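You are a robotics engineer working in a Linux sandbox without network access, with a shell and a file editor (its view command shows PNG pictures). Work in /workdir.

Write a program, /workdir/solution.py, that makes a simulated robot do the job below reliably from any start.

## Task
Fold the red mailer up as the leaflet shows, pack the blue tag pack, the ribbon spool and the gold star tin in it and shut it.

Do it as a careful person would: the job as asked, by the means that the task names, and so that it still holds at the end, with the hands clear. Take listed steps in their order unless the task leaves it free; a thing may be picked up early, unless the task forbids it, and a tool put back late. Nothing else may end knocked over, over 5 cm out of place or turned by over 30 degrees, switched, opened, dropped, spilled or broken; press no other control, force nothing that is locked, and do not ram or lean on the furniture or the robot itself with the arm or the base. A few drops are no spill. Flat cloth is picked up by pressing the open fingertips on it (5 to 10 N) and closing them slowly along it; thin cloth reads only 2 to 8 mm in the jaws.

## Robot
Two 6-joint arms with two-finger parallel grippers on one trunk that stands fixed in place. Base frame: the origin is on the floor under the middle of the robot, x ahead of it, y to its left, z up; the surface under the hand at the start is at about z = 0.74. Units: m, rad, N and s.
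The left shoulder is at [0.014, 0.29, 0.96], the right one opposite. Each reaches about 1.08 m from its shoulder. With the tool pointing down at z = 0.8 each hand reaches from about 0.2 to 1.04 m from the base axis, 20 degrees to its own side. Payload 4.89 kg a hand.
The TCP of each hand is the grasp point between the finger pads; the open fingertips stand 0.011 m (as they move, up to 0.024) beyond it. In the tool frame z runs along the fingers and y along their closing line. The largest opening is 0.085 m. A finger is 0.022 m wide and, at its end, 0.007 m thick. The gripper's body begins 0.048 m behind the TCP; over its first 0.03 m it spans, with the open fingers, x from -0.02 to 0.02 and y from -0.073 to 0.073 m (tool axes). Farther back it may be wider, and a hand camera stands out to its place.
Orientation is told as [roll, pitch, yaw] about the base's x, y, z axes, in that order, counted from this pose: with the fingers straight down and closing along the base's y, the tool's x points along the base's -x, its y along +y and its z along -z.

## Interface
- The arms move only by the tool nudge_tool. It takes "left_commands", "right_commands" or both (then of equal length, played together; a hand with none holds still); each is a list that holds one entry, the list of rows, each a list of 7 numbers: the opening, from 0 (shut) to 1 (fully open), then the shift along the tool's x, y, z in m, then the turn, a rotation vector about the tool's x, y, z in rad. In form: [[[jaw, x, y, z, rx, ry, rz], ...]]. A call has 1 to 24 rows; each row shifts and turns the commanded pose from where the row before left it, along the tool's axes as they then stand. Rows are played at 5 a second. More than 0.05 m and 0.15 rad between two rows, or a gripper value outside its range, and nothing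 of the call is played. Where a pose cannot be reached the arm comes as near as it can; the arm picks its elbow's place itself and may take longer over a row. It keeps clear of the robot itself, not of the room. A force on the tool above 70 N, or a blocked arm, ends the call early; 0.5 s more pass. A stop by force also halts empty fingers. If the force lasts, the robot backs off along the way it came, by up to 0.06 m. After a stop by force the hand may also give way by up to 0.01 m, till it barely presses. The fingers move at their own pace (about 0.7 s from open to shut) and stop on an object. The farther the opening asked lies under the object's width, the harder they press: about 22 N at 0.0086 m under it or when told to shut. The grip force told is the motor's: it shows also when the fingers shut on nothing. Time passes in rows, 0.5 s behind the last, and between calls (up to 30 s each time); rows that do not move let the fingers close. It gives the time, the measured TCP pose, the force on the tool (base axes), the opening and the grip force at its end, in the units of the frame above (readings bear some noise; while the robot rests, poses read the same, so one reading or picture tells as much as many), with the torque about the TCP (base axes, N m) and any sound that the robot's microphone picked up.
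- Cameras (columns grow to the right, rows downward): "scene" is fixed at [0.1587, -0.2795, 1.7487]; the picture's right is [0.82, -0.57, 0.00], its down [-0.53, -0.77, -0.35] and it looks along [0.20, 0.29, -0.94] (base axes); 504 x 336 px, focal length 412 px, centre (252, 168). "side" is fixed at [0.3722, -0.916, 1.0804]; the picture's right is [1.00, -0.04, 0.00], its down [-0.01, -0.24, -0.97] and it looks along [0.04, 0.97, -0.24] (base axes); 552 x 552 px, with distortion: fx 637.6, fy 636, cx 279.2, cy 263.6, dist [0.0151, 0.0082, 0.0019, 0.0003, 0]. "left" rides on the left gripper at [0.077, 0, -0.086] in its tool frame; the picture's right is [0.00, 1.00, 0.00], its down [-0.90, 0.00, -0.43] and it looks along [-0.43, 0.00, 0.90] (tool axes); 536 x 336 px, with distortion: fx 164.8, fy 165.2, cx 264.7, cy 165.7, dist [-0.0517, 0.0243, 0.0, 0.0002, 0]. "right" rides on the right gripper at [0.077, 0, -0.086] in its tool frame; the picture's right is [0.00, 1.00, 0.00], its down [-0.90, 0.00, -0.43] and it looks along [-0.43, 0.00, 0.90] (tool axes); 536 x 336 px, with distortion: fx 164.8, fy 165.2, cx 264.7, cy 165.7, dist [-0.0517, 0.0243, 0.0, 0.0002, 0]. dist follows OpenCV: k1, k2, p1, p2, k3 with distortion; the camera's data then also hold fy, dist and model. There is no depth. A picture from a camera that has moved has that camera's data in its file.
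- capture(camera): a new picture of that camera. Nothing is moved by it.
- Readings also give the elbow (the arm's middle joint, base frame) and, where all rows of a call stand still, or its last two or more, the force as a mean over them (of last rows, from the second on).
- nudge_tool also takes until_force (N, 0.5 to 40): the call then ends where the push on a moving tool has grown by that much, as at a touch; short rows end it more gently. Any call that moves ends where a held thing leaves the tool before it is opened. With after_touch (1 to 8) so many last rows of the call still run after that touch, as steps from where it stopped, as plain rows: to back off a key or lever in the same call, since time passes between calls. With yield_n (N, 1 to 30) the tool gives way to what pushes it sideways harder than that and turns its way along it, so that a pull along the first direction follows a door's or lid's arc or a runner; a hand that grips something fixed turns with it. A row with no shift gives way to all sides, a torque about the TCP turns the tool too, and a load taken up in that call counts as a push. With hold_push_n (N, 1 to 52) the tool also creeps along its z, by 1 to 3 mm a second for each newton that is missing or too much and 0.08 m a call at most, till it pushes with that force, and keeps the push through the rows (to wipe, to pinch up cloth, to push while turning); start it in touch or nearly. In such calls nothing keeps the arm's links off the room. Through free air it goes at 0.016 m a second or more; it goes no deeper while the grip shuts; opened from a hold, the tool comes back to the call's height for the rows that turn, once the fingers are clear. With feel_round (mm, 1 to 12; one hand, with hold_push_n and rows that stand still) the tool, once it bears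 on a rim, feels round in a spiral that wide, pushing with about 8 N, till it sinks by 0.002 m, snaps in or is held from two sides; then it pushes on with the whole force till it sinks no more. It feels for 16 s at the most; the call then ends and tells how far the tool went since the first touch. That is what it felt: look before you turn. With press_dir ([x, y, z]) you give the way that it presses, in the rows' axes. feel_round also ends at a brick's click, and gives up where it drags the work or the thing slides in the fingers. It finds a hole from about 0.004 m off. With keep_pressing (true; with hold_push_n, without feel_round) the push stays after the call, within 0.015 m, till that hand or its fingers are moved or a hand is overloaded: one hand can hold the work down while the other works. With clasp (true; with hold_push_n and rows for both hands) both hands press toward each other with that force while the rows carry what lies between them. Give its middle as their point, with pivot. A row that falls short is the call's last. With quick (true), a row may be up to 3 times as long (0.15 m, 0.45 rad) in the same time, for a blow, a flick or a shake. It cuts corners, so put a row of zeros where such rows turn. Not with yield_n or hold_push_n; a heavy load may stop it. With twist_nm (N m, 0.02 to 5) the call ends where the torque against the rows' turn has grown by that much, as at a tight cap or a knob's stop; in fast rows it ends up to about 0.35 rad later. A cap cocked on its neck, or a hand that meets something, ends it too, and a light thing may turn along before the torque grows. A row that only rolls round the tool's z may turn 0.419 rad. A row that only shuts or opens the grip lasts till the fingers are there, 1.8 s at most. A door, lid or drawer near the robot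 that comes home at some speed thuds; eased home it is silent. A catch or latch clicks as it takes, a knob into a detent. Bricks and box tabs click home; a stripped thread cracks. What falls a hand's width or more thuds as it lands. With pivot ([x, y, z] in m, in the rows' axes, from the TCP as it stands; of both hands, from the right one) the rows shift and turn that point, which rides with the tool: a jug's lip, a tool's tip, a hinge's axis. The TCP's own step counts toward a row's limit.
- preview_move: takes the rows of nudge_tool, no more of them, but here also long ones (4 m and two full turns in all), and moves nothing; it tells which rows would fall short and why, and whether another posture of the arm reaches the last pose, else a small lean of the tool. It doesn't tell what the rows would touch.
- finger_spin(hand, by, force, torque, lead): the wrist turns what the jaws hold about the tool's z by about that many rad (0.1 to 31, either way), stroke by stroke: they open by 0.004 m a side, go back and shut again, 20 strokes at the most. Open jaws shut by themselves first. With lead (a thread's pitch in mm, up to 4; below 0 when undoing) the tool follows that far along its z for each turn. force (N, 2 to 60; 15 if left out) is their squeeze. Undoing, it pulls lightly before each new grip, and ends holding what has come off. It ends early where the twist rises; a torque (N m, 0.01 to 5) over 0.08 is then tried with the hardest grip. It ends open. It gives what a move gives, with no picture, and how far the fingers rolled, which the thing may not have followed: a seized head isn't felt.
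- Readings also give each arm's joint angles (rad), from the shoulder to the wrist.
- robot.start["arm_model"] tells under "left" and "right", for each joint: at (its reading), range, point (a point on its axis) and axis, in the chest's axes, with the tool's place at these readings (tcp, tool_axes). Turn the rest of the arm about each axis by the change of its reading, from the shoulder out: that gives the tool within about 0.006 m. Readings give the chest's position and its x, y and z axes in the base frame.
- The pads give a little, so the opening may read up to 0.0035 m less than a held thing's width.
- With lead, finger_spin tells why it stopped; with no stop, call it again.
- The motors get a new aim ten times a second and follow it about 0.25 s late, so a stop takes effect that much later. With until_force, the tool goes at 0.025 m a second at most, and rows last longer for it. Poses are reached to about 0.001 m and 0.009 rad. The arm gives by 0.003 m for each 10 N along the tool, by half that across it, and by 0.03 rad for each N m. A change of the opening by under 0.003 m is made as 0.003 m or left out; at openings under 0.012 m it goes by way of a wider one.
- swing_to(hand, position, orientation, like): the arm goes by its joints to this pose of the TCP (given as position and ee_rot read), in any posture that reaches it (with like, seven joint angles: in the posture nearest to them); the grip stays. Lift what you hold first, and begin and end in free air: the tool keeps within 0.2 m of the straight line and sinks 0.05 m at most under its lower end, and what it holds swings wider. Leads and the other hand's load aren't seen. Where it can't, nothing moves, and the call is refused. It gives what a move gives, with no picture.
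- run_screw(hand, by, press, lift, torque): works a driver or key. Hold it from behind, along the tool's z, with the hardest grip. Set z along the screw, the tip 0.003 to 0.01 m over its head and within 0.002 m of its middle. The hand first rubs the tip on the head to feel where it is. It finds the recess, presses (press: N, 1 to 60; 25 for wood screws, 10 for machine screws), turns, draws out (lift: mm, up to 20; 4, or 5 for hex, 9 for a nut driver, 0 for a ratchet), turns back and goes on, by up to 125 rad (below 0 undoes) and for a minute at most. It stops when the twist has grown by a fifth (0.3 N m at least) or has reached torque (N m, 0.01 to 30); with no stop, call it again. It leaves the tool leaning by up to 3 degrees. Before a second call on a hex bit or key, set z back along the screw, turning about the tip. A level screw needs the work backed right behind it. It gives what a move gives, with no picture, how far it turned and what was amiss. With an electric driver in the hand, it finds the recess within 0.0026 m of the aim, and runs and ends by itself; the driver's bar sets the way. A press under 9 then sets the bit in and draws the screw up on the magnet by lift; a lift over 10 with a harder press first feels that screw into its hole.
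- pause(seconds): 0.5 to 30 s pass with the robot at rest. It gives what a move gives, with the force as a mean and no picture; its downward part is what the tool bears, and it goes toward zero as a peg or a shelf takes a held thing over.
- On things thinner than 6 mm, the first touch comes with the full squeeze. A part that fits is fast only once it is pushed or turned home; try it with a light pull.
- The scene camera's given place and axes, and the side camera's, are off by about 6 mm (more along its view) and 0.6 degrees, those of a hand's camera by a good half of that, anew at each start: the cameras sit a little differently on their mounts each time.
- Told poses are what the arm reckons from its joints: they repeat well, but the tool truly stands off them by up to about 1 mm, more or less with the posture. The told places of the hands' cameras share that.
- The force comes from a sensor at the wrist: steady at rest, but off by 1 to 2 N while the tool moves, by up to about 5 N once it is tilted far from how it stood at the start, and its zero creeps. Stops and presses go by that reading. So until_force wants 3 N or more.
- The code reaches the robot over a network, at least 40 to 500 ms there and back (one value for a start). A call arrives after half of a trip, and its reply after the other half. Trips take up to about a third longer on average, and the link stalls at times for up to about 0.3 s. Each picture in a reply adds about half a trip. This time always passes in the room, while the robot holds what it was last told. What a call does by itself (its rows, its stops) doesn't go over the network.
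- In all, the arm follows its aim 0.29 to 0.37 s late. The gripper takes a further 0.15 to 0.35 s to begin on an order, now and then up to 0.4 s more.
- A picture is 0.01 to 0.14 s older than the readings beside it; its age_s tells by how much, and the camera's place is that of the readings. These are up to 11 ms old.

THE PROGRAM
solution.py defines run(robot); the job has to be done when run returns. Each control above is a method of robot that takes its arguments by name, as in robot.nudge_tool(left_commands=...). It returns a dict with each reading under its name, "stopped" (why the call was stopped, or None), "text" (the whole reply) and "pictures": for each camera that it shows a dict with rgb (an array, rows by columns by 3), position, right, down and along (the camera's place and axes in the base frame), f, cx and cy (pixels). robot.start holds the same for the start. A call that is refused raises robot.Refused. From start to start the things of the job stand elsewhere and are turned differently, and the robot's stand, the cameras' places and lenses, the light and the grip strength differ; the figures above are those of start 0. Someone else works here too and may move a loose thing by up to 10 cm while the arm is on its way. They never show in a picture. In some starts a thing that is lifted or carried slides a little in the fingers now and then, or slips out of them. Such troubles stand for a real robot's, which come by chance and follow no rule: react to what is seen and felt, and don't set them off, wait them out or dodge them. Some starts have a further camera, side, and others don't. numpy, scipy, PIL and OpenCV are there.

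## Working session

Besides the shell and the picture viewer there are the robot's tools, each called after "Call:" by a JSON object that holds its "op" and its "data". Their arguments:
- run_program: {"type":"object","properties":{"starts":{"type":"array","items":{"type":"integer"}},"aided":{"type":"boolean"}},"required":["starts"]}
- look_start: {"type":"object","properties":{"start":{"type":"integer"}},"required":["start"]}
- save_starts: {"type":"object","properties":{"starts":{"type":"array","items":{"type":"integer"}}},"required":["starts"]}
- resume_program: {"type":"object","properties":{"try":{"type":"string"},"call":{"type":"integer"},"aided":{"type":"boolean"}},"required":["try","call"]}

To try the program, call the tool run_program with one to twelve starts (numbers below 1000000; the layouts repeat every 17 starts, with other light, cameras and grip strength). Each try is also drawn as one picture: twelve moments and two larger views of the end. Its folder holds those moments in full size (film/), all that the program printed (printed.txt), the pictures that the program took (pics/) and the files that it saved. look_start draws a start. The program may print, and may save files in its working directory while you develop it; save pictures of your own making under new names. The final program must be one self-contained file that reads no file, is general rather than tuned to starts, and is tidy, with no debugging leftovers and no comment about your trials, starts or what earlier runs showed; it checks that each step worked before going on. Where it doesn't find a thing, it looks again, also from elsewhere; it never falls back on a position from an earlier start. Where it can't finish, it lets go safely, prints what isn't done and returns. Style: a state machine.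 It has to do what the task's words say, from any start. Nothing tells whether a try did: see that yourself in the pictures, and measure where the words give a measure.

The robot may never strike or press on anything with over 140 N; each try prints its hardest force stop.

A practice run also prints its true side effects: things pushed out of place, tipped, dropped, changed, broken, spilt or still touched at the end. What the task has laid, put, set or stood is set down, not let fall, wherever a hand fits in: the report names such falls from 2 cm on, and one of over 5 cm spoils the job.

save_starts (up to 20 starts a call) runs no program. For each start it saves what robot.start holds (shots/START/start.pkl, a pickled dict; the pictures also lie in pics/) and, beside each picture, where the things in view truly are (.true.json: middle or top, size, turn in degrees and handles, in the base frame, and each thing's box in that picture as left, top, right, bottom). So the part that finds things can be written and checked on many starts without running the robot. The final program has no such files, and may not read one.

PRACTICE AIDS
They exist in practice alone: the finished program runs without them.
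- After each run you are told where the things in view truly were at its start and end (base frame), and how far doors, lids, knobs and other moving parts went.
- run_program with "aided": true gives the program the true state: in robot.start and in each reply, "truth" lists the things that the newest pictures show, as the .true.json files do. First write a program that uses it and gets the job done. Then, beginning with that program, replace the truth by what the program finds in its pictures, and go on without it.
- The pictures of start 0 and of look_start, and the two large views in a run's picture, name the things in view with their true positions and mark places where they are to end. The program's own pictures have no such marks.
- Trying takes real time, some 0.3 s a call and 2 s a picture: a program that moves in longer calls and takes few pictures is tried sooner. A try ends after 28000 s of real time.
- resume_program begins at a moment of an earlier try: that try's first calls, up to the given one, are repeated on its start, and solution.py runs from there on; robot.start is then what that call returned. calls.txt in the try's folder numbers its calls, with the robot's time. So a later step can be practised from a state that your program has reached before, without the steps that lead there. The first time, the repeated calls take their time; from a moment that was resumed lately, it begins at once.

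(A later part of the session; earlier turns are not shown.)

```bash
cd /workdir && wc -l dev/src/* && cat dev/src/50_bench* 
```

```text
   72 dev/src/00_head.py
  118 dev/src/10_model.py
   78 dev/src/20_picture.py
  261 dev/src/21_eyes.py
  161 dev/src/30_arms.py
  121 dev/src/40_paths.py
  200 dev/src/50_bench.py
  580 dev/src/60_job.py
 1591 total
# ---------------------------------------------------------------------------- basic skills

class Bench:
    """What is known of the mailer, and the skills that several states share."""

    def __init__(self, robot):
        self.arms, self.eyes = Arms(robot), Eyes()
        self.shape = None
        self.holder = None
        self.load = None
        self.attempt = 0

    def pictures(self, cameras=('scene', 'left', 'right')):
        return [self.arms.picture(camera) for camera in cameras]

    def adopt(self, shape):
        self.shape, self.arms.frame = shape, frame_of(shape)

    def look(self, folds=None, cameras=('scene', 'left', 'right')):
        """Measures the mailer; folds maps each changed fold to (lowest, expected, highest)."""
        folds = folds or {}
        guess = dict(self.shape, **{name: span[1] for name, span in folds.items()})
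        free = sorted({*folds, *(name for name in SPRINGY if guess[name])})
        ranges = {name: span[::2] for name, span in folds.items()}
        for roam in (False, True):
            pictures = self.pictures(('scene', 'left', 'right') if roam else cameras)
            distant = [p for p in pictures if not self.holder or p.camera != HAND[self.holder[0]]]
            shape = self.eyes.settle(distant, guess, ranges, roam)
            shape, doubt = self.eyes.refine(pictures, shape, free)
            if self.eyes.agreement(pictures, shape) > 0.6 and max(doubt[k] for k in PLACE) < 2:
                return self.adopt(shape)
        raise Setback('the mailer does not look as it should')

    def park(self, *sides):
        for side in sides:
            tip = self.arms.pose(side).tip
            if np.linalg.norm(tip - parked(side).tip) > 8:
                self.arms.glide(side, [Pose(vec(*tip[:2], max(tip[2], 130))), parked(side)])

    def pin(self, side, spot, axes, force=30, height=2 * HALF_CARD):
        """Holds the mailer down with shut fingers until that hand moves again."""
        low = height + 3 + 7 * np.hypot(*axes[:2, 2])
        self.arms.glide(side, [Pose(vec(*spot, height + 16), axes, 0), Pose(vec(*spot, low))])
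        self.arms.press(side, force, 4, keep_pressing=True)
        self.holder = side, 'pin'
        expect(self.arms.force(side)[2] > force / 2, 'the holding hand bears on nothing')

    def unpin(self):
        """Takes the holding hand off the mailer and returns its side."""
        (side, way), self.holder = self.holder, None
        here = self.arms.pose(side)
        if way == 'astride':
            self.arms.grip(side, 30)
            self.arms.glide(side, [Pose(here.tip - 30 * here.axes[:, 2])])
            self.arms.glide(side, [Pose(here.tip - 110 * here.axes[:, 2])])
        else:
            self.arms.glide(side, [Pose(here.tip + 32 * Z)], step=16)
        if way == 'floor':
            self.arms.glide(side, [Pose(vec(0, -30, 60)), Pose(vec(side * 150, -35, 140))])
        return side

    def clear(self):
        if self.holder:
            self.unpin()
        self.park(LEFT, RIGHT)

    def hold(self, side, way):
        """One hand holds the mailer in the named way, the other waits and looks."""
        if self.holder == (side, way):
            return
        self.clear()
        if way == 'strip':
            self.pin(side, (side * 160, 0), leaning(side, 32), 35)
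        elif way == 'floor':
            self.arms.glide(side, [Pose(vec(side * 150, -38, 140), leaning(side, 40)),
                                   Pose(vec(0, -35, 60))])
            self.pin(side, (0, 12), leaning(side, 40))
        elif way == 'inside':
            axes = leaning(side, 15, camera=side * X)
            self.arms.glide(side, [Pose(vec(side * 46, -10, 130), axes),
                                   Pose(vec(side * 46, -8, 40))])
            self.pin(side, (side * 46, -8), axes)
        elif way == 'rim':
            axes = leaning(side, 24, camera=side * X)
            self.arms.glide(side, [Pose(vec(side * 130, -30, 125), axes)])
            self.pin(side, (side * 97, -15), axes, 35, 74)
        else:
            self.sit_astride(side)
        self.holder = side, way
        self.look(cameras=('left', 'right'))

    def sit_astride(self, side):
        """Grips a finished side wall and presses on its rim with the palm."""
        axes = leaning(side, 0, 27)
        self.arms.glide(side, [Pose(vec(side * 90, -3, 21) - back * axes[:, 2], axes, 30)
                               for back in (110, 4)])
        self.arms.press(side, 10, 6)
        self.arms.grip(side, 0, 6)
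        self.arms.press(side, 25, 4, keep_pressing=True)
        expect(6 < self.arms.width(side) < 15, 'the side wall is not between the fingers')

    def touch_table(self, side, edge, gap):
        """Sets a fingertip on the table beside an edge and returns its height there."""
        arms, foot = self.arms, edge.point(0, edge.length + 7, HALF_CARD)

        def at(outward, height):
            return edge.finger(foot + outward * edge.outward + height * Z, gap)

        for _ in range(2):
            touched = arms.move(side, [at(0, -4)], step=4, until_force=3)
            level = arms.pose(side).tip[2] + edge.across[2] * gap / 2
            if touched and level < 4:
                return level
            print('  something lies beside the edge; sweeping it aside')
            arms.glide(side, [at(0, 32), at(-32, 32), at(-32, 6)], step=20)
            arms.glide(side, [at(8, 6), at(0, 6)], step=8)
        raise Setback('no free table beside the edge')

    def crease(self, side, edge):
        """Pushes against a flat panel's edge and lifts it by friction until its crease gives."""
        arms, gap = self.arms, 25.5
        arms.glide(side, [edge.finger(edge.point(0, edge.length + 7) + 28 * Z, gap)])
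        idle = arms.force(side)
        level = self.touch_table(side, edge, gap)

        def at(angle, push, sink=0.0):
            point = edge.point(angle, edge.length - push) + (level - HALF_CARD - sink) * Z
            return edge.finger(point, gap)

        arms.move(side, [at(0, push, 1) for push in (-3, 0, 3, 6, 6, 6, 6)])
        missing = 14 + self.attempt - (arms.force(side) - idle) @ edge.outward
        push = 6 + np.clip(missing / 1.5, 0.5, 8)
        arms.move(side, [at(0, push, 1)] * 3 + [
            at(a, push, 0.5) for a in (1, 2.5, 4.5, 7, 10, 14, 18, 23, 28, 34, 40, 46, 52, 58)])
        held = np.linalg.norm(arms.force(side) - idle) > 4
        arms.glide(side, [at(a, push) for a in (50, 40, 32)] + [at(30, -12)])
        expect(held, 'the edge slipped off the finger')

    def push_up(self, side, edge, angle):
        """Gets a finger under a creased panel and pushes it up."""
        gap = 42.5
        beside = edge.point(0, edge.length + 8)
        path = [edge.finger(beside + height * Z, gap) for height in (25, 5)]
        for a in [*range(15, angle, 8), angle]:
            deep = np.interp(a, (15, 30), (12, 22)) * edge.axes[:, 2]
            path.append(edge.finger(edge.point(a, edge.length, HALF_CARD) + deep, gap))
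        self.arms.move(side, path)

    def take_edge(self, side, edge):
        """Pushes a creased panel nearly upright and pinches it."""
        self.push_up(side, edge, 80)
        point = edge.point(80, edge.length - 22)
        self.arms.move(side, [Pose(point - (gap / 2 - HALF_CARD) * edge.across, None, gap)
                              for gap in (34, 25.5, 17, 8.5)] + [Pose(point, None, 0)] * 5)
        self.expect_card(side)

    def expect_card(self, side):
        expect(1.5 < self.arms.width(side) < 6, 'the card is not between the fingers')

    def put_back(self):
        """Sets a good that is still in the hand down where it was picked up."""
        arms, (side, tip, axes), self.load = self.arms, self.load, None
        arms.wait(1)
        arms.rebase(side)
        if arms.width(side) > arms.pose(side).gap + 4:
            x, y, z = arms.pose(side).tip
            arms.glide(side, [Pose(vec(x, y, max(z, 110))), Pose(tip + 100 * Z, axes),
                              Pose(tip + 25 * Z)], laden=True)
            arms.move(side, [Pose(tip - 5 * Z)], step=4, until_force=4, laden=True)

    def withdraw(self, side):
        """Frees a hand from whatever it was doing and takes it up, round the lid if need be."""
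        arms = self.arms
        arms.rebase(side)
        here, width = arms.pose(side), arms.width(side)
        if width > 1:
            arms.grip(side, min(OPEN, width + 16))
        elif here.tip[2] > 150 and here.tip[1] < -20:
            return
        arms.glide(side, [Pose(here.tip - 45 * here.axes[:, 2] + 10 * Z)], step=15)
        x, y, z = arms.pose(side).tip
        if y > 40:
            arms.glide(side, [Pose(vec(x, y, max(z, 110))),
                              Pose(vec(side * 190, y, max(z, 150)), leaning(side, 20)),
                              Pose(vec(side * 190, -40, max(z, 150)))])

    def let_go(self):
        """Gets both hands clear after a setback, the working hand first."""
        holder = self.holder[0] if self.holder else None
        for side in sorted(HAND, key=lambda side: side == holder):
            try:
                if self.load and self.load[0] == side:
                    self.put_back()
                if side == holder:
                    self.unpin()
                else:
                    self.withdraw(side)
                self.park(side)
            except Setback as setback:
                print(f'  the {HAND[side]} hand could not get clear: {setback}')
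```

```bash
cd /workdir && cat dev/src/60_job*
```

```text
# --------------------------------------------------------------------- the state machine

class Job(Bench):
    """Each state does one step, checks it and returns the next state with its arguments."""

    ATTEMPTS = 8

    def __init__(self, robot):
        super().__init__(robot)
        self.visits = Counter()
        self.overview = []
        self.table = None
        self.route = []
        self.lid_hand = LEFT
        self.goods = {}
        self.packed = {}

    def run(self, state=('search',)):
        while state:
            self.attempt = self.visits[state]
            self.visits[state] += 1
            label = ' '.join([state[0].replace('_', ' ')] + [HAND.get(a, a) for a in state[1:]])
            if self.attempt == self.ATTEMPTS:
                self.let_go()
                print(f'Not done: "{label}" and the steps after it.')
                return
            print(label)
            try:
                state = self.step(state)
            except Setback as setback:
                print(f'  setback: {setback}')
                self.let_go()
        print('The mailer is folded, packed and shut.')

    def step(self, state):
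        return getattr(self, state[0])(*state[1:])

    def face(self, x, y):
        """Lays the next moves out around a point of the table, square to the robot."""
        self.arms.frame = turn(Z, -90), vec(np.clip(x, 540, 700), np.clip(y, -150, 250), 0)

    def spot_goods(self, pictures):
        """Notes where the unpacked goods are and returns the names of those in sight."""
        seen = {}
        for name in GOODS.keys() - self.packed.keys():
            foot, score = self.eyes.find_good(pictures, GOODS[name])
            if score > 0.1:
                seen[name] = foot
        self.goods.update(seen)
        return seen.keys()

    def search(self):
        """Finds the flat blank, from new viewpoints if need be."""
        if self.attempt:
            self.face(560, (0, 100, 250, -150)[self.attempt % 4])
            self.arms.glide_both({side: [parked(side)] for side in HAND})
            pictures = self.pictures()
        else:
            self.face(560, 100)
            pictures = [Picture(*item) for item in self.arms.robot.start['pictures'].items()
                        if item[0] != 'side']
        self.overview = pictures
        self.shape = self.eyes.find_blank(pictures)
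        self.spot_goods(pictures)
        expect(self.eyes.agreement(pictures, self.shape) > 0.5, 'no flat blank in sight')
        return 'survey',

    def survey(self):
        """Views the blank from several poses, which also calibrates the cameras."""
        axes, origin = frame_of(self.shape)
        self.face(*(origin + 100 * axes[:, 1])[:2])
        pictures = []
        for view in (lambda side: Pose(vec(side * 160, -30, 230), leaning(side, 28, 0, side * X), 0),
                     lambda side: Pose(vec(side * 170, -40, 150), leaning(side, 10), 0),
                     parked):
            self.arms.glide_both({side: [view(side)] for side in HAND})
            pictures += self.pictures(('left', 'right'))
        pictures += self.pictures(('scene',))
        self.shape = self.eyes.find_blank(pictures[-3:])
        shape, doubt = self.eyes.refine(pictures, self.shape, [], learn=True)
        expect(min(self.eyes.agreement([p], shape) for p in pictures[:-1]) > 0.7
               and max(doubt.values()) < 2, 'the views of the blank disagree')
        self.adopt(shape)
        self.spot_goods(pictures[2:])
        pictures += self.overview
        self.table = self.eyes.find_table(pictures)
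        self.route = self.eyes.find_route(pictures, shape, self.table, self.goods.values(),
                                          self.arms.shoulder(LEFT))
        return 'raise_lid',

    def choose_flap_edge(self):
        """The hand that reaches the flap's edge, that edge, and the other hand's tool axes."""
        for x, lean in ((15, 0), (50, 12)):
            for side in (LEFT, RIGHT):
                edge = Edge((side * x, WALL_Y + DEPTH + LID), Y, FLAP, side * X, side * lean)
                if self.arms.reaches(side, [edge.finger(edge.point(0, FLAP + 20) + z * Z, 25.5)
                                            for z in (150, 0)]):
                    return side, edge, leaning(-side, 42 - lean, 2 * lean)
        raise Setback('the flap is out of reach')

    def raise_lid(self):
        """Lifts the lid by its flap, slides the blank to the work place, creases the back wall."""
        arms = self.arms
        if self.attempt:
            self.look({'back wall': (0, 0, 100), 'flap': (0, 0, 60)})
            if self.shape['back wall'] > 38:
                return 'set_wall', 'back wall'
        side, edge, bracing = self.choose_flap_edge()
        self.lid_hand, far = side, 131 if side == LEFT else 110
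        arms.glide_both({-side: [Pose(vec(-side * 20, 185, 120), bracing, 0)],
                         side: [Pose(vec(side * 60, 270, 150), edge.axes, 25.5)]})
        self.look()
        self.pin(-side, (-side * 20, 185), bracing)
        if self.shape['flap'] < 15:
            self.crease(side, edge)
        self.take_edge(side, edge)
        self.unpin()
        self.pin(-side, (-side * 20, 20), bracing, 20)
        arms.move(side, [carrying_lid(edge, a) for a in range(4, 61, 7)])
        self.expect_card(side)
        if side == LEFT:
            self.follow_route()
        arms.move(side, [carrying_lid(edge, a) for a in (50, 40, 32)])
        self.unpin()
        self.pin(-side, (-side * 160, 0), leaning(-side, 32), 35)
        self.holder = -side, 'strip'
        arms.move(side, [carrying_lid(edge, a) for a in (*range(40, far + 1, 7), far, far)])
        self.expect_card(side)
        arms.wait(3)
        arms.move(side, [carrying_lid(edge, a) for a in np.linspace(far - 8, 0.63 * far, 6)])
        arms.grip(side, 42)
        here = arms.pose(side)
        arms.glide(side, [Pose(here.tip - 50 * here.axes[:, 2]), Pose(vec(side * 170, -20, 280))])
        self.park(side)
        self.look({'back wall': (0, 0.55 * far, 100), 'flap': (-10, 12, 60)})
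        expect(self.shape['back wall'] > 38, 'the back wall did not stay up')
        return 'set_wall', 'back wall'

    def slide(self):
        """Slides the mailer to the work place by its side strips."""
        goal = self.route[-1]
        self.clear()
        self.look()
        for side in HAND:
            self.pin(side, (side * 150, 0), leaning(side, 32), 18)
        self.follow_route()
        self.arms.glide_both({side: [Pose(self.arms.pose(side).tip + 32 * Z)] for side in HAND})
        self.holder = None
        self.clear()
        self.look()
        miss = goal - [self.shape[name] for name in PLACE]
        if np.hypot(*miss[:2]) + 3 * abs(wrap(miss[2])) > 15 and self.attempt < 2:
            self.route = [goal]
            return 'slide',
        return 'raise_front',

    def follow_route(self):
        """Both hands take the mailer along from place to place."""
        while self.route:
            shape = dict(self.shape, **dict(zip(PLACE, self.route[0])))
            (axes, origin), target = self.arms.frame, frame_of(shape)[1]
            shift, swing = (target - origin) @ axes, wrap(shape['yaw'] - self.shape['yaw'])
            count = int(np.linalg.norm(shift) / 15 + abs(swing) / 4) + 2
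            moves = [(turn(Z, k * swing), k * shift) for k in np.arange(1, count + 1) / count]
            poses = {side: self.arms.pose(side) for side in HAND}
            self.arms.move_both({
                side: [Pose(spin @ pose.tip + step, spin @ pose.axes) for spin, step in moves]
                for side, pose in poses.items()})
            self.adopt(shape)
            del self.route[0]

    def set_wall(self, wall):
        """Bends the back or front wall far over, so that it springs back to upright."""
        end = BACK if wall == WALL[BACK] else FRONT
        side, arms = self.lid_hand if end == BACK else RIGHT, self.arms
        self.hold(-side, 'strip')
        if end == BACK:
            x = 15 if side == LEFT else 50
            behind = WALL_Y + 75 + 193 * max(0, cos(self.shape[wall]))
            way_in = [(215, -20, 150), (215, behind, 130), (x, behind, 125), (x, 110, 100)]
            way_out = [(x, 90, 100), (x, 140, 130), (215, 140, 140), (215, -20, 160)]
        else:
            x = 35
            way_in = [(170, -150, 150), (x, -150, 90), (x, -145, 45), (x, -110, 45)]
            way_out = [(x, -80, 64), (x, -85, 110), (150, -90, 150)]

        def at(angle):
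            return Pose(vec(side * x, end * (WALL_Y + 6 + 60 * cos(angle)),
                            HALF_CARD + 60 * sin(angle)))

        axes = leaning(side, 0, 0, side * X)
        way_in, way_out = ([Pose(vec(*point) * (side, 1, 1), axes, 0) for point in way]
                           for way in (way_in, way_out))
        arms.glide(side, way_in[:-1])
        arms.move(side, way_in[-1:], step=20)
        arms.move(side, [at(a) for a in (*range(92, 135, 7),
                                         *np.linspace(136, 168 + 2 * min(self.attempt, 3), 18))], step=15)
        arms.wait(4)
        arms.glide(side, [at(a) for a in range(160, 90, -10)] + way_out)
        self.park(side)
        self.shape.update({ear_name(half, end): -38.0 for half in HAND})
        self.look({wall: (40, 93, 110)})
        expect(self.shape[wall] > 87, f'the {wall} leans out')
        if end == FRONT:
            return 'fold_ears', RIGHT
        return ('slide',) if self.route else ('raise_front',)

    def raise_front(self):
        """Creases the front wall and pushes it up."""
        side, arms = RIGHT, self.arms
        if self.attempt:
            self.look({'front wall': (0, 0, 80)})
        self.hold(-side, 'floor')
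        edge = Edge((side * 35, -WALL_Y), -Y, FRONT_HEIGHT, side * X)
        arms.glide(side, [Pose(vec(side * 190, -150, 150), edge.axes, 25.5),
                          Pose(vec(side * 35, -150, 90))])
        if self.shape['front wall'] < 15:
            self.crease(side, edge)
        self.push_up(side, edge, 100)
        tip = arms.pose(side).tip
        arms.glide(side, [Pose(tip - 35 * Y), Pose(tip + vec(0, -45, 50)),
                          Pose(vec(side * 150, -90, 150))])
        self.park(side)
        self.look({'front wall': (0, 58, 80)})
        expect(self.shape['front wall'] > 40, 'the front wall did not stay up')
        return 'set_wall', 'front wall'

    def fold_ears(self, side):
        """Turns both ears of one side in, past square for their spring."""
        arms = self.arms
        self.hold(-side, 'inside')
        for end in (BACK, FRONT):
            arms.glide(side, [Pose(vec(side * 172, end * 20, 95), leaning(side, 35)),
                              Pose(vec(side * 172, end * 130, 55)),
                              Pose(vec(side * 118, end * 130, 14), leaning(side, 47))])
            arms.move(side, [poking_ear(side, end, a) for a in (*range(-20, 146, 11), 152)], step=15)
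            arms.wait(4)
            arms.glide(side, [poking_ear(side, end, a) for a in (135, 115, 95, 75)]
                       + [Pose(poking_ear(side, end, 75).tip + vec(side * 45, 0, 25))])
        self.park(side)
        ears = [ear_name(side, end) for end in WALL]
        self.look(dict.fromkeys(ears, (-50, 88, 110)))
        expect(min(self.shape[ear] for ear in ears) > 60, 'an ear sticks out')
        self.shape.update(dict.fromkeys(ears, 88.0))
        return ('fold_ears', LEFT) if side == RIGHT else ('raise_side', LEFT)

    def raise_side(self, side):
        """Creases the inner wall, then lifts the outer wall by it."""
        arms, outer, inner = self.arms, part(side, 'outer'), part(side, 'inner')
        if self.attempt:
            self.look({outer: (0, 0, 70), inner: (0, 0, 70)})
        self.hold(-side, 'inside')
        if self.shape[outer] < 25:
            edge = Edge((side * INNER_X, SIDE_GRIP_Y), side * X, INNER_HEIGHT, -Y)
            arms.glide(side, [Pose(vec(side * 235, -20, 100), edge.axes, 25.5)])
            if self.shape[inner] < 15:
                self.crease(side, edge)
            self.take_edge(side, edge)
            arms.move(side, [carrying_side(side, a, 80 + a / 8) for a in (*range(16, 87, 7), 86, 86)])
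            self.expect_card(side)
            arms.glide(side, [carrying_side(side, *pose) for pose in (
                (86, 90, 32, 21), (86, 90, 32, 21), (70, 85, 45, 25), (55, 80, 60, 25),
                (45, 70, 85, 30))], step=15)
            self.park(side)
            self.look({outer: (0, 42, 70), inner: (0, 26, 70)})
            expect(self.shape[outer] > 25, 'the outer wall did not stay up')
        return 'roll_side', side

    def roll_side(self, side):
        """Rolls the inner wall over the ears and presses its tabs into the floor's slots."""
        arms = self.arms
        outer, rim, inner = (part(side, name) for name in ('outer', 'rim', 'inner'))
        if self.attempt:
            self.look({outer: (10, 45, 95), rim: (0, 0, 60), inner: (0, 30, 130)})
        self.hold(-side, 'inside')
        x = (SIDE_X + 80 * cos(self.shape[outer]) + 22
             + INNER_HEIGHT * cos(self.shape[outer] + self.shape[rim] + self.shape[inner]))
        arms.glide(side, [straddling_side(side, (x + 56, z), (x, z + 28)) for z in (120, 52)])
        arms.move(side, [straddling_side(side, (182, 38), (135, 78)),
                         straddling_side(side, (137, 36), (100, 88))], step=15)
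        arms.move(side, [straddling_side(side, (116, 47), (80, 98)),
                         rolling(side, 50, 42, 60, 0)], step=10)
        arms.move(side, [rolling(side, angle, 42, height, forward) for angle, height, forward in (
            (65, 60, 5), (80, 59, 11), (95, 57, 17), (110, 53, 22), (122, 49, 25))])
        arms.move(side, [rolling(side, *pose) for pose in (
            (135, 45, 44), (141, 46, 41), (147, 47, 38), (152, 48, 35), (157, 49, 33),
            (161, 50, 30), (165, 51, 28), (168, 52, 26), (171, 53, 24))])
        arms.move(side, [Pose(vec(side * 90, 20, z), leaning(side, 0, 25), 13.6)
                         for z in (26, 26, 26, 20)])
        arms.clicks = 0
        arms.press(side, 15, 6)
        for _ in range(3):
            arms.grip(side, 0, 5)
            arms.press(side, 45, 6)
            arms.press(side, 45, 8, gap=17)
            if arms.clicks:
                break
        tip = arms.pose(side).tip
        arms.glide(side, [Pose(tip + 30 * Z, None, 30)])
        arms.glide(side, [Pose(tip + 110 * Z)])
        self.park(side)
        self.look({outer: (30, 90, 95), rim: (0, 90, 95), inner: (20, 90, 130)})
        expect(self.shape[outer] > 80, 'the side wall sprang open')
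        locked = {outer, rim, inner, *(ear_name(side, end) for end in WALL)}
        self.shape.update(dict.fromkeys(locked, 90.0))
        return ('raise_side', RIGHT) if side == LEFT else ('pack', PACK.name)

    def pack(self, name):
        """Picks one good up and sets it down on the mailer's floor."""
        good = GOODS[name]
        self.clear()
        self.look()
        found = self.attempt and self.find_packed(RIGHT, good)
        if not found:
            side = self.pick(good)
            self.set_down(side, good)
            found = self.find_packed(side, good)
            expect(found, f'the {good.name} is not in the mailer')
        self.packed[name] = found
        return {PACK: ('make_room',), SPOOL: ('pack', TIN.name), TIN: ('fold_wing', LEFT)}[good]

    def find_packed(self, side, good):
        """Looks into the mailer; gives the good's place and turn there, or None."""
        self.arms.glide(side, [Pose(vec(0, -20, 135), leaning(side, 0), OPEN)])
        (axes, origin), picture = self.arms.frame, self.arms.picture(HAND[side])
        near, score = self.eyes.find_good([picture], good, origin[:2] - 130, origin[:2] + 130)
        foot, yaw = self.eyes.fit_good(picture, good, near, 2 * HALF_CARD)
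        x, y, _ = (foot - origin) @ axes
        if score > 0.1 and abs(x) < SIDE_X and abs(y) < WALL_Y:
            return x, y, yaw - self.shape['yaw']
        return None

    def make_room(self):
        """Slides the tag pack toward the left wall, to make room for the round goods."""
        side, arms = RIGHT, self.arms
        self.park(-side)
        found = self.find_packed(side, PACK)
        expect(found, f'the {PACK.name} is not in sight')
        x, y, yaw = found
        half = (PACK.width * abs(cos(yaw)) + PACK.length * abs(sin(yaw))) / 2
        if x - half < 8 - ROOM_X or x + half > 15 or self.attempt > 1:
            return 'pack', SPOOL.name
        y, axes = np.clip(y, -10, 6), leaning(side, 0, PACK.lean)
        arms.glide(side, [Pose(vec(x + half + 18, y, z), axes, 0) for z in (120, 30)])
        arms.move(side, [Pose(vec(x + half + 18, y, 8))], step=5, until_force=6)
        arms.move(side, [Pose(vec(2 * half + 12 - ROOM_X, y, arms.pose(side).tip[2]))], step=6)
        arms.glide(side, [Pose(vec(x + half, y, 25)), Pose(vec(0, -8, 110))])
        return 'make_room',

    def look_for(self, good):
        """Looks down where the good was last seen, then all round the mailer."""
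        axes, origin = frame_of(self.shape)
        spots = [(330, -120), (-330, -120), (0, -170), (400, -20), (-400, -20)]
        if good.name in self.goods:
            seen = (self.goods[good.name] - origin) @ axes
            spots.insert(0, np.clip(seen[:2], (-400, -180), (400, -20)))
        for x, y in spots:
            side = RIGHT if x > -40 else LEFT
            path = [Pose(vec(x, y, 200), leaning(side, 0), OPEN)]
            if self.arms.reaches(side, path):
                self.arms.glide(side, path)
                pictures = self.pictures((HAND[side], 'scene'))
                if good.name in self.spot_goods(pictures):
                    return self.eyes.fit_good(pictures[0], good, self.goods[good.name], BOARD)
                self.park(side)
        raise Setback(f'the {good.name} is not in sight')

    def approach(self, good):
        """Hovers over a good until a close picture shows it right under the fingers."""
        foot, yaw = self.look_for(good)
        side = None
        for _ in range(4):
            side, heading = self.choose_grasp(good, foot, yaw, side)
            self.arms.glide(side, self.way_to(side, good, foot, heading)[:-1])
            aimed, picture = foot, self.arms.picture(HAND[side])
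            near, score = self.eyes.find_good([picture], good, foot[:2] - 170, foot[:2] + 170)
            expect(score > 0.07, f'the {good.name} is no longer there')
            foot, yaw = self.eyes.fit_good(picture, good, near, BOARD)
            twist = 0 if good.round else wrap(yaw - heading, 180)
            if np.linalg.norm((foot - aimed)[:2]) < 15 and abs(twist) < 15:
                return side, foot, heading + twist, picture
        raise Setback(f'the {good.name} does not stay in one place')

    def gripping(self, side, good, foot, heading):
        """The open hand round a good that lies at a point of the table."""
        axes, origin = frame_of(self.shape)
        tool = turn(Z, wrap(heading - self.shape['yaw'])) @ leaning(side, 0, good.lean)
        return Pose((foot - origin) @ axes + good.grip, tool, good.width + 13)

    def way_to(self, side, good, foot, heading):
        """From above, to a hover over a good and on to its grip."""
        grip, tip = self.gripping(side, good, foot, heading), self.arms.pose(side).tip
        x, y, _ = grip.tip
        return [Pose(vec(*tip[:2], max(tip[2], 130))), Pose(vec(x, min(y, -60), 140)),
                Pose(grip.tip + 125 * Z, grip.axes, OPEN), Pose(grip.tip + 60 * Z), grip]

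    def choose_grasp(self, good, foot, yaw, side):
        """The hand and heading that reach a good with most room for the fingers."""
        axes, origin = frame_of(self.shape)

        def awkwardness(heading):
            ends = np.outer((1, -1), turn(Z, heading)[:, 0])
            cost = abs(wrap(heading - self.shape['yaw'])) / 90
            for name, other in self.goods.items():
                if name != good.name and name not in self.packed:
                    gaps = np.linalg.norm(foot + ends * (good.width / 2 + 16) - other, axis=1)
                    cost += np.maximum(GOODS[name].length / 2 + 10 - gaps, 0).sum()
            outside = np.abs((foot + 70 * ends - origin) @ axes)[:, :2] - (95, 63)
            return cost + np.maximum(20 - outside.max(axis=1), 0).sum()

        headings = self.shape['yaw'] + np.arange(0, 360, 30) if good.round else (yaw, yaw + 180)
        near = RIGHT if (foot - origin) @ axes[:, 0] > -40 else LEFT
        for hand in [side] if side else (near, -near):
            if hand == near and not side:
                self.park(-hand)
            elif not side:
                self.stand_off(-hand)
            for heading in sorted(headings, key=awkwardness):
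                *way, grip = self.way_to(hand, good, foot, heading)
                spare = Pose(grip.tip - vec(0, 8, 20), None, OPEN)
                if self.forearm_room(hand, grip) > 100 and self.arms.reaches(hand, [*way, spare]):
                    return hand, heading
        raise Setback(f'the {good.name} is out of reach')

    def forearm_room(self, side, pose):
        """How far the forearm's low end keeps from the furniture beside the table."""
        (axes, origin), (table, corner) = self.arms.frame, self.table
        shoulder = self.arms.shoulder(side)
        x, y = (axes @ (pose.tip - WRIST * pose.axes[:, 2]) + origin)[:2] - shoulder
        radius = np.sqrt(max(x * x + y * y - WRIST_OFFSET ** 2, 0))
        bearing = np.degrees(np.arctan2(y, x) - side * np.arctan2(WRIST_OFFSET, radius))
        end = shoulder + (radius - WRIST_LINK) * vec(cos(bearing), sin(bearing))
        back, left = (end - corner) @ table
        return np.hypot(max(0, FREE_FRONT - back), max(0, min(left, TABLE_WIDTH - left)))

    def stand_off(self, side):
        """Raises a hand high before its shoulder, so that the other can work on its side."""
        axes, origin = self.arms.frame
        tip = (vec(*self.arms.shoulder(side), 520) + 400 * X - origin) @ axes
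        self.arms.glide(side, [Pose(self.arms.pose(side).tip + 100 * Z), Pose(tip, leaning(side, 0))])

    def pick(self, good):
        """Feels for the surface beside a good, grips the good just above it and lifts it."""
        arms = self.arms
        side, foot, heading, picture = self.approach(good)

        def at(level):
            return self.gripping(side, good, vec(*foot[:2], level), heading)

        arms.glide(side, [at(55), at(28)])
        arms.move(side, [at(-6)], step=4, until_force=4)
        level = arms.pose(side).tip[2] - at(-3).tip[2]
        if level > BOARD + 5:
            arms.press(side, 6, 8, gap=OPEN)
            raise Setback(f'a finger came down on something by the {good.name}; spread it away')
        foot, _ = self.eyes.fit_good(picture, good, foot, level)
        arms.glide(side, [at(level)])
        arms.grip(side, good.width - 10, 6)
        self.expect_good(side, good)
        self.load = side, at(level).tip, at(level).axes
        arms.glide(side, [Pose(at(z).tip) for z in (25, 100)], step=20, laden=True)
        self.expect_good(side, good)
        return side

    def expect_good(self, side, good):
        expect(-5 < self.arms.width(side) - good.width < 5, f'the {good.name} is not in the hand')

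    def set_down(self, side, good):
        """Lowers a good till it touches: at its spot, a little further forward if it meets
        another good, or on top of the spool if that has ended up in the way."""
        arms, axes, spot = self.arms, leaning(side, 0, good.lean), good.spot
        if SPOOL.name in self.packed:
            x, y, _ = self.packed[SPOOL.name]
            if np.hypot(x - spot[0], y - spot[1]) < 45:
                spot = vec(np.clip(x, -20, 20), np.clip(y, -25, 0), spot[2] + THICKNESS)

        def above(height, forward=0):
            return Pose(spot + good.grip - forward * Y - axes[:, 2] * height / cos(good.lean))

        x = np.clip(arms.pose(side).tip[0], -215, 215)
        arms.glide(side, [Pose(vec(x, -40, 110), axes), above(100)], laden=True)
        for forward in (0, 3, 6):
            arms.glide(side, [above(22, forward)], laden=True)
            self.expect_good(side, good)
            arms.move(side, [above(-5, forward)], step=4, until_force=4, laden=True)
            if arms.pose(side).tip[2] < above(12).tip[2]:
                break
        arms.grip(side, good.width + 6, 5)
        self.load = None
        arms.glide(side, [above(100, forward)], step=20)

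    def fold_wing(self, side):
        """Folds a wing of the lid nearly flat, so that it springs back to square."""
        arms, wing = self.arms, part(side, 'wing')
        self.hold(-side, 'astride')
        arms.glide(side, [Pose(vec(side * 162, 95, 200), leaning(side, 38)),
                          poking_wing(side, 0, 14)])
        arms.move(side, [poking_wing(side, a)
                         for a in (0, 8, 16, 24, 32, *range(45, 151, 15), 160, 168, 174)])
        arms.wait(5)
        arms.glide(side, [poking_wing(side, a) for a in (155, 135, 115, 95, 75)]
                   + [Pose(poking_wing(side, 75).tip + vec(side * 35, -30, 50))])
        self.park(side)
        self.clear()
        self.look({wing: (0, 95, 115)})
        expect(self.shape[wing] > 86, 'the wing stands too wide')
        return ('fold_wing', RIGHT) if side == LEFT else ('bend_flap',)

    def bend_flap(self):
        """Bends the flap square by a pinch; its spring has to hold the lid shut later."""
        side, arms = RIGHT, self.arms
        self.hold(-side, 'rim')
        start = self.shape['flap']

        def at(angle, gap=0, radius=44):
            ridge = LID_HINGE + vec(side * 20, 0, LID)
            return pinching(ridge, Y, 90 + angle, radius, -side * X, gap)

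        over = at(start, 60, 90)
        arms.glide(side, [over._replace(tip=vec(side * 150, 20, 285)), over, at(start, 60)])
        arms.move(side, [at(start, gap) for gap in (42, 25, 8, 0, 0, 0, 0)])
        self.expect_card(side)
        arms.move(side, [at(a) for a in (*np.linspace(start, 88, 7), 88, 88, 88)])
        arms.glide(side, [at(a) for a in (75, 62, 52)] + [at(52, 34)] * 4
                   + [at(46, 34, 95), Pose(vec(side * 170, -30, 270))])
        self.park(side)
        self.look({'flap': (0, 45, 70)})
        expect(self.shape['flap'] > 32, 'the flap did not stay bent')
        return 'shut_lid',

    def tuck_flap(self, side, lid):
        """Lowers the lid with the flap held in, so that it passes inside the front wall."""
        arms, first = self.arms, bending_flap(side, lid, 25)
        arms.glide(side, [Pose(vec(side * 170, -30, 285)),
                          first._replace(tip=vec(*first.tip[:2], 285)), first])
        path = [bending_flap(side, lid, a) for a in (40, 55, 70, 80, 90, 99, 107, 107, 107, 107)]
        arms.move(side, path + [lowering_lid(side, a, 108, 15, 40)
                                for a in range(2, 23, 4) if a > lid])
        jammed = arms.move(side, [lowering_lid(side, *pose) for pose in (
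            (28, 113, 20, 39), (34, 117, 25, 38), (40, 121, 30, 37), (46, 123, 35, 36),
            (52, 124, 40, 34), (56, 124, 42, 32), (60, 124, 44, 30), (64, 121, 45, 28),
            (68, 116, 45, 26)) if pose[0] > lid], until_force=14)
        expect(not jammed, 'the lid jams')

    def shut_lid(self):
        """Tucks the flap in, unless it is in already, and presses the lid home."""
        side, arms = RIGHT, self.arms
        if self.attempt:
            self.view_lid(self.shape['lid'])
        self.hold(-side, 'rim')
        path = [pressing_lid(side, *pose) for pose in (
            (69, 45, (55, 5)), (72, 40, (60, 0)), (76, 35, (60, -5)), (80, 30, (60, -8)),
            *((lid, 25, (60, -10)) for lid in (85, 88, 90, 92, 94, 96)))]
        if self.shape['lid'] < 58:
            self.tuck_flap(side, self.shape['lid'])
        else:
            arms.glide(side, [path[0]._replace(tip=path[0].tip + 60 * Z)])
        arms.move(side, path, until_force=15)
        arms.wait(8)
        tip = arms.pose(side).tip
        arms.glide(side, [Pose(tip + 40 * Z), Pose(tip + vec(side * 100, 0, 100))])
        return 'inspect',

    def view_lid(self, expected):
        """Measures the lid from low at both sides, where its rise shows against the table."""
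        self.clear()
        self.arms.glide_both({side: [Pose(vec(side * 140, -10, 110), leaning(side, 52))]
                              for side in HAND})
        self.arms.wait(3)
        self.look({'lid': (0, expected, 92), 'flap': (20, 90, 110)})
        self.clear()

    def inspect(self):
        """With the hands off it, the lid has to stay down."""
        self.view_lid(90)
        return None if self.shape['lid'] > 83 else ('shut_lid',)


def run(robot):
    Job(robot).run()
```

```bash
cd /workdir && cat dev/src/30_arms* dev/src/00_head*
```

```text
# -------------------------------------------------------------------------------- moving

Pose = namedtuple('Pose', 'tip axes gap', defaults=(None, None))
OPEN = 85.0
HANGING = np.diag([-1.0, 1.0, -1.0])


def overhang(gap):
    """How far the fingertips stand beyond the TCP."""
    return np.sqrt(57.5 ** 2 - (gap / 2 - 5.7) ** 2) - 33


def pointing(along, camera):
    """Tool axes with the fingers along one direction and the camera toward another."""
    z = unit(along)
    x = unit(camera - z * (camera @ z))
    return np.stack([x, np.cross(z, x), z], axis=1)


def leaning(side, outward, forward=0, camera=-Y):
    """Tool axes of a hanging hand whose wrist leans to its own side and to the front."""
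    return turn(X, forward) @ pointing(-side * sin(outward) * X - cos(outward) * Z, camera)


def rows_between(poses):
    rows = []
    for a, b in zip(poses, poses[1:]):
        shift = (b.tip - overhang(b.gap) * b.axes[:, 2]) - (a.tip - overhang(a.gap) * a.axes[:, 2])
        twist = Rotation.from_matrix(a.axes.T @ b.axes).as_rotvec()
        rows.append(vec(np.clip(b.gap / OPEN, 0, 1), *(shift @ a.axes / 1000), *twist).tolist())
    return [rows]


class Arms:
    """Moves the fingertips through poses in a chosen frame; None in a pose means unchanged."""

    def __init__(self, robot):
        self.robot, self.reading = robot, robot.start
        self.frame = np.eye(3), np.zeros(3)
        self.aim = {side: Pose(None, None, min(self.width(side), OPEN)) for side in HAND}
        self.clicks = 0
        for side in HAND:
            self.rebase(side)

    def call(self, tool, **arguments):
        try:
            return getattr(self.robot, tool)(**arguments)
        except self.robot.Refused as refusal:
            raise Setback(f'{tool} was refused: {refusal}') from None

    def picture(self, camera):
        return Picture(camera, self.call('capture', camera=camera)['pictures'][camera])

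    def wait(self, seconds):
        self.reading = self.call('pause', seconds=seconds)

    def read(self, side, name):
        return np.array(self.reading[f'{HAND[side]}_{name}'], float)

    def shoulder(self, side):
        """Where the arm's upright first axis stands."""
        start = self.robot.start
        return 1000 * np.add(start['arm_model'][HAND[side]]['point'][0], start['chest position'])[:2]

    def width(self, side):
        return 1000 * self.read(side, 'grip_width')

    def force(self, side):
        return self.read(side, 'contact_force') @ self.frame[0]

    def rebase(self, side):
        """Counts the next move from where the hand really is."""
        axes = Rotation.from_euler('xyz', self.read(side, 'ee_rot')).as_matrix() @ HANGING
        gap = self.aim[side].gap
        tcp = 1000 * self.read(side, 'position') - TABLE
        self.aim[side] = Pose(tcp + overhang(gap) * axes[:, 2], axes, gap)

    def pose(self, side):
        (axes, origin), aim = self.frame, self.aim[side]
        return Pose((aim.tip - origin) @ axes, axes.T @ aim.axes, aim.gap)

    def plan(self, paths, step):
        """Cuts the hands' paths into equal numbers of short steps in the table's frame."""
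        axes, origin = self.frame
        steps = {side: [self.aim[side]] for side in paths}
        for goals in zip(*paths.values()):
            legs, count = [], 1
            for side, goal in zip(paths, goals):
                start = steps[side][-1]
                shift = axes @ goal.tip + origin - start.tip
                twist = np.zeros(3) if goal.axes is None else Rotation.from_matrix(
                    start.axes.T @ axes @ goal.axes).as_rotvec()
                widen = 0 if goal.gap is None else goal.gap - start.gap
                legs.append((side, start, shift, twist, widen))
                count = max(count, (np.linalg.norm(shift) + abs(widen) / 7) / step,
                            np.linalg.norm(twist) / 0.141)
            count = int(np.ceil(count))
            for side, start, shift, twist, widen in legs:
                for share in np.arange(1, count + 1) / count:
                    turned = start.axes @ Rotation.from_rotvec(share * twist).as_matrix()
                    steps[side].append(
                        Pose(start.tip + share * shift, turned, start.gap + share * widen))
        return steps

    def move_both(self, paths, step=40, laden=False, **options):
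        """Plays the paths together and tells whether a touch ended them."""
        steps = self.plan(paths, step)
        done, count = 0, len(next(iter(steps.values()))) - 1
        while done < count:
            batch = {side: [self.aim[side], *steps[side][done + 1:done + 25]] for side in steps}
            self.reading = self.call('nudge_tool', **options, **{
                f'{HAND[side]}_commands': rows_between(poses) for side, poses in batch.items()})
            stop, text = self.reading['stopped'] or '', self.reading['text']
            self.clicks += text.count('click')
            short = 'out of reach' in text
            for side, poses in batch.items():
                self.aim[side] = poses[-1]
                if stop or short or 'hold_push_n' in options:
                    self.rebase(side)
            expect(not short, 'a pose is out of reach')
            if 'held thing left' in stop and not laden:
                done += max(1, int(re.search(r'row (\d+)', stop)[1]) - 1)
            elif 'as much as was asked' in stop:
                return True
            else:
                expect(not stop, stop)
                done += 24
        return False

    def move(self, side, poses, **options):
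        return self.move_both({side: poses}, **options)

    def glide_both(self, paths, **options):
        """A move that ends at rest in free air."""
        self.move_both({side: [*poses, poses[-1]] for side, poses in paths.items()}, **options)
        for side in paths:
            self.rebase(side)

    def glide(self, side, poses, **options):
        self.glide_both({side: poses}, **options)

    def grip(self, side, gap, rows=4):
        """Opens or shuts the fingers where they are."""
        self.move(side, [self.pose(side)._replace(gap=gap)] * rows)

    def press(self, side, force, rows, gap=None, **options):
        """Presses straight down with a force."""
        here = self.pose(side)
        self.move(side, [Pose(here.tip, None, gap)] * rows, hold_push_n=force,
                  press_dir=(-Z @ here.axes).tolist(), **options)

    def reaches(self, side, poses):
        steps = self.plan({side: poses}, 40)[side]
        steps = [steps[k] for k in np.linspace(0, len(steps) - 1, 13).round().astype(int)]
        try:
            reply = self.call('preview_move', **{f'{HAND[side]}_commands': rows_between(steps)})
        except Setback:
            return False
        return 'would fall short' not in reply['text']


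"""Fold a roll-end mailer, pack three goods in it and shut it, with two arms.

Lengths are in mm, angles in degrees, heights above the table.  Moves are laid out in the
mailer's frame: origin under the middle of its floor, X to its right, Y toward its lid, Z up.
A side is +1 (right) or -1 (left) and names both a hand and a half of the mailer.
"""
import re
from collections import Counter, namedtuple

import cv2
import numpy as np
from scipy import ndimage
from scipy.spatial.transform import Rotation

TABLE = np.array([0.0, 0.0, 740.0])
TABLE_DEPTH, TABLE_WIDTH, FREE_FRONT = 800, 1200, 280
REACH, WRIST, WRIST_LINK, WRIST_OFFSET = 920, 266, 100, 127
X, Y, Z = np.eye(3)
RIGHT, LEFT = 1, -1
HAND = {RIGHT: 'right', LEFT: 'left'}
FRONT, BACK = -1, 1
WALL = {FRONT: 'front wall', BACK: 'back wall'}


class Setback(Exception):
    """A step did not do what it should; the state machine decides how to go on."""


def expect(condition, trouble):
    if not condition:
        raise Setback(trouble)


# ------------------------------------------------------------------------------ geometry

def vec(*values):
    return np.array(values, float)


def sin(angle):
    return np.sin(np.radians(angle))


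def cos(angle):
    return np.cos(np.radians(angle))


def wrap(angle, period=360):
    return (angle + period / 2) % period - period / 2


def turn(axis, angle):
    """The rotation about a unit axis."""
    x, y, z = axis
    cross = np.array([[0, -z, y], [z, 0, -x], [-y, x, 0]])
    return np.eye(3) + sin(angle) * cross + (1 - cos(angle)) * cross @ cross


def unit(vector):
    return vector / np.linalg.norm(vector, axis=-1, keepdims=True)


def outline(corners, spacing):
    """Points along a closed polygon, and the polygon's direction at each."""
    points, directions = [], []
    for a, b in zip(corners, np.roll(corners, -1, axis=0)):
        count = int(np.ceil(np.linalg.norm(b - a) / spacing))
        points += [a + (b - a) * k / count for k in range(count)]
        directions += [unit(b - a)] * count
    return np.array(points), np.array(directions)
```

```bash
cd /workdir && cat dev/src/10_model.py | sed -n 1,60p; grep -n "" runs/058_start228/log.txt | sed -n '/#209/,/#222/p' | cut -c1-400 | head -80
```

```text
# ---------------------------------------------------------------------------- the mailer

HALF_CARD = 1.5
DEPTH, LID, FLAP = 73.0, 119.6, 66.0
WALL_Y, EAR_X, SIDE_X, INNER_X, WING_X = 61.5, 89.9, 93.5, 173.7, 82.0
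FRONT_HEIGHT, INNER_HEIGHT = 72.4, 69.6
LID_HINGE = vec(0, WALL_Y, DEPTH + HALF_CARD)


class Panel:
    """A flat piece of the blank; it folds up from its parent about a hinge."""

    def __init__(self, parent, hinge, outward, corners):
        corners = np.array([(x, y, HALF_CARD) for x, y in corners])
        if np.cross(corners, np.roll(corners, -1, axis=0))[:, 2].sum() < 0:
            corners = corners[::-1]
        self.parent = parent
        self.hinge = vec(*hinge, HALF_CARD)
        self.axis = np.cross(outward, Z)
        self.border = outline(corners, 25)[0]
        points, directions = outline(corners, 5)
        self.points, self.directions = points + 2 * directions, directions


def part(side, name):
    return f'{HAND[side]} {name}'


def ear_name(side, end):
    return part(side, 'front ear' if end == FRONT else 'back ear')


def cut_blank():
    def both(half):
        return half + [(-x, y) for x, y in reversed(half)]

    def strip(x0, x1, y):
        return [(x0, -y), (x1, -y), (x1, y), (x0, y)]

    panels = {
        'floor': Panel(None, (0, 0), Y, both([(93.5, -61.5), (93.5, 61.5)])),
        'front wall': Panel('floor', (0, -WALL_Y), -Y, both(
            [(89.9, -61.5), (89.9, -133.9), (11, -133.9), (8, -126), (3, -123)])),
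        'back wall': Panel('floor', (0, WALL_Y), Y, both([(89.9, 61.5), (89.9, 134.5)])),
        'lid': Panel('back wall', (0, 134.5), Y, both([(82, 134.5), (82, 254.1)])),
        'flap': Panel('lid', (0, 254.1), Y, both(
            [(77, 254.1), (77, 303), (74, 312), (68, 318), (60, 320.1)])),
    }
    ear = [(89.9, 64.5), (141, 64.5), (146.5, 71), (146.5, 116), (122, 130.5), (89.9, 130.5)]
    wing = [(82, 136.5), (90, 138.5), (106, 145.5), (120, 156), (133, 169), (146, 189),
            (146, 224.5), (82, 247.5)]
    inner = [(INNER_X, -58), (243.3, -55.5), (243.3, 55.5), (INNER_X, 58)]
    for side in HAND:
        def add(name, parent, x, corners):
            panels[name] = Panel(parent, (side * x, 0), side * X,
                                 [(side * u, v) for u, v in corners])
        for end in WALL:
            add(ear_name(side, end), WALL[end], EAR_X, [(x, end * y) for x, y in ear])
        add(part(side, 'wing'), 'lid', WING_X, wing)
        add(part(side, 'outer'), 'floor', SIDE_X, strip(SIDE_X, 166.4, 62.5))
```

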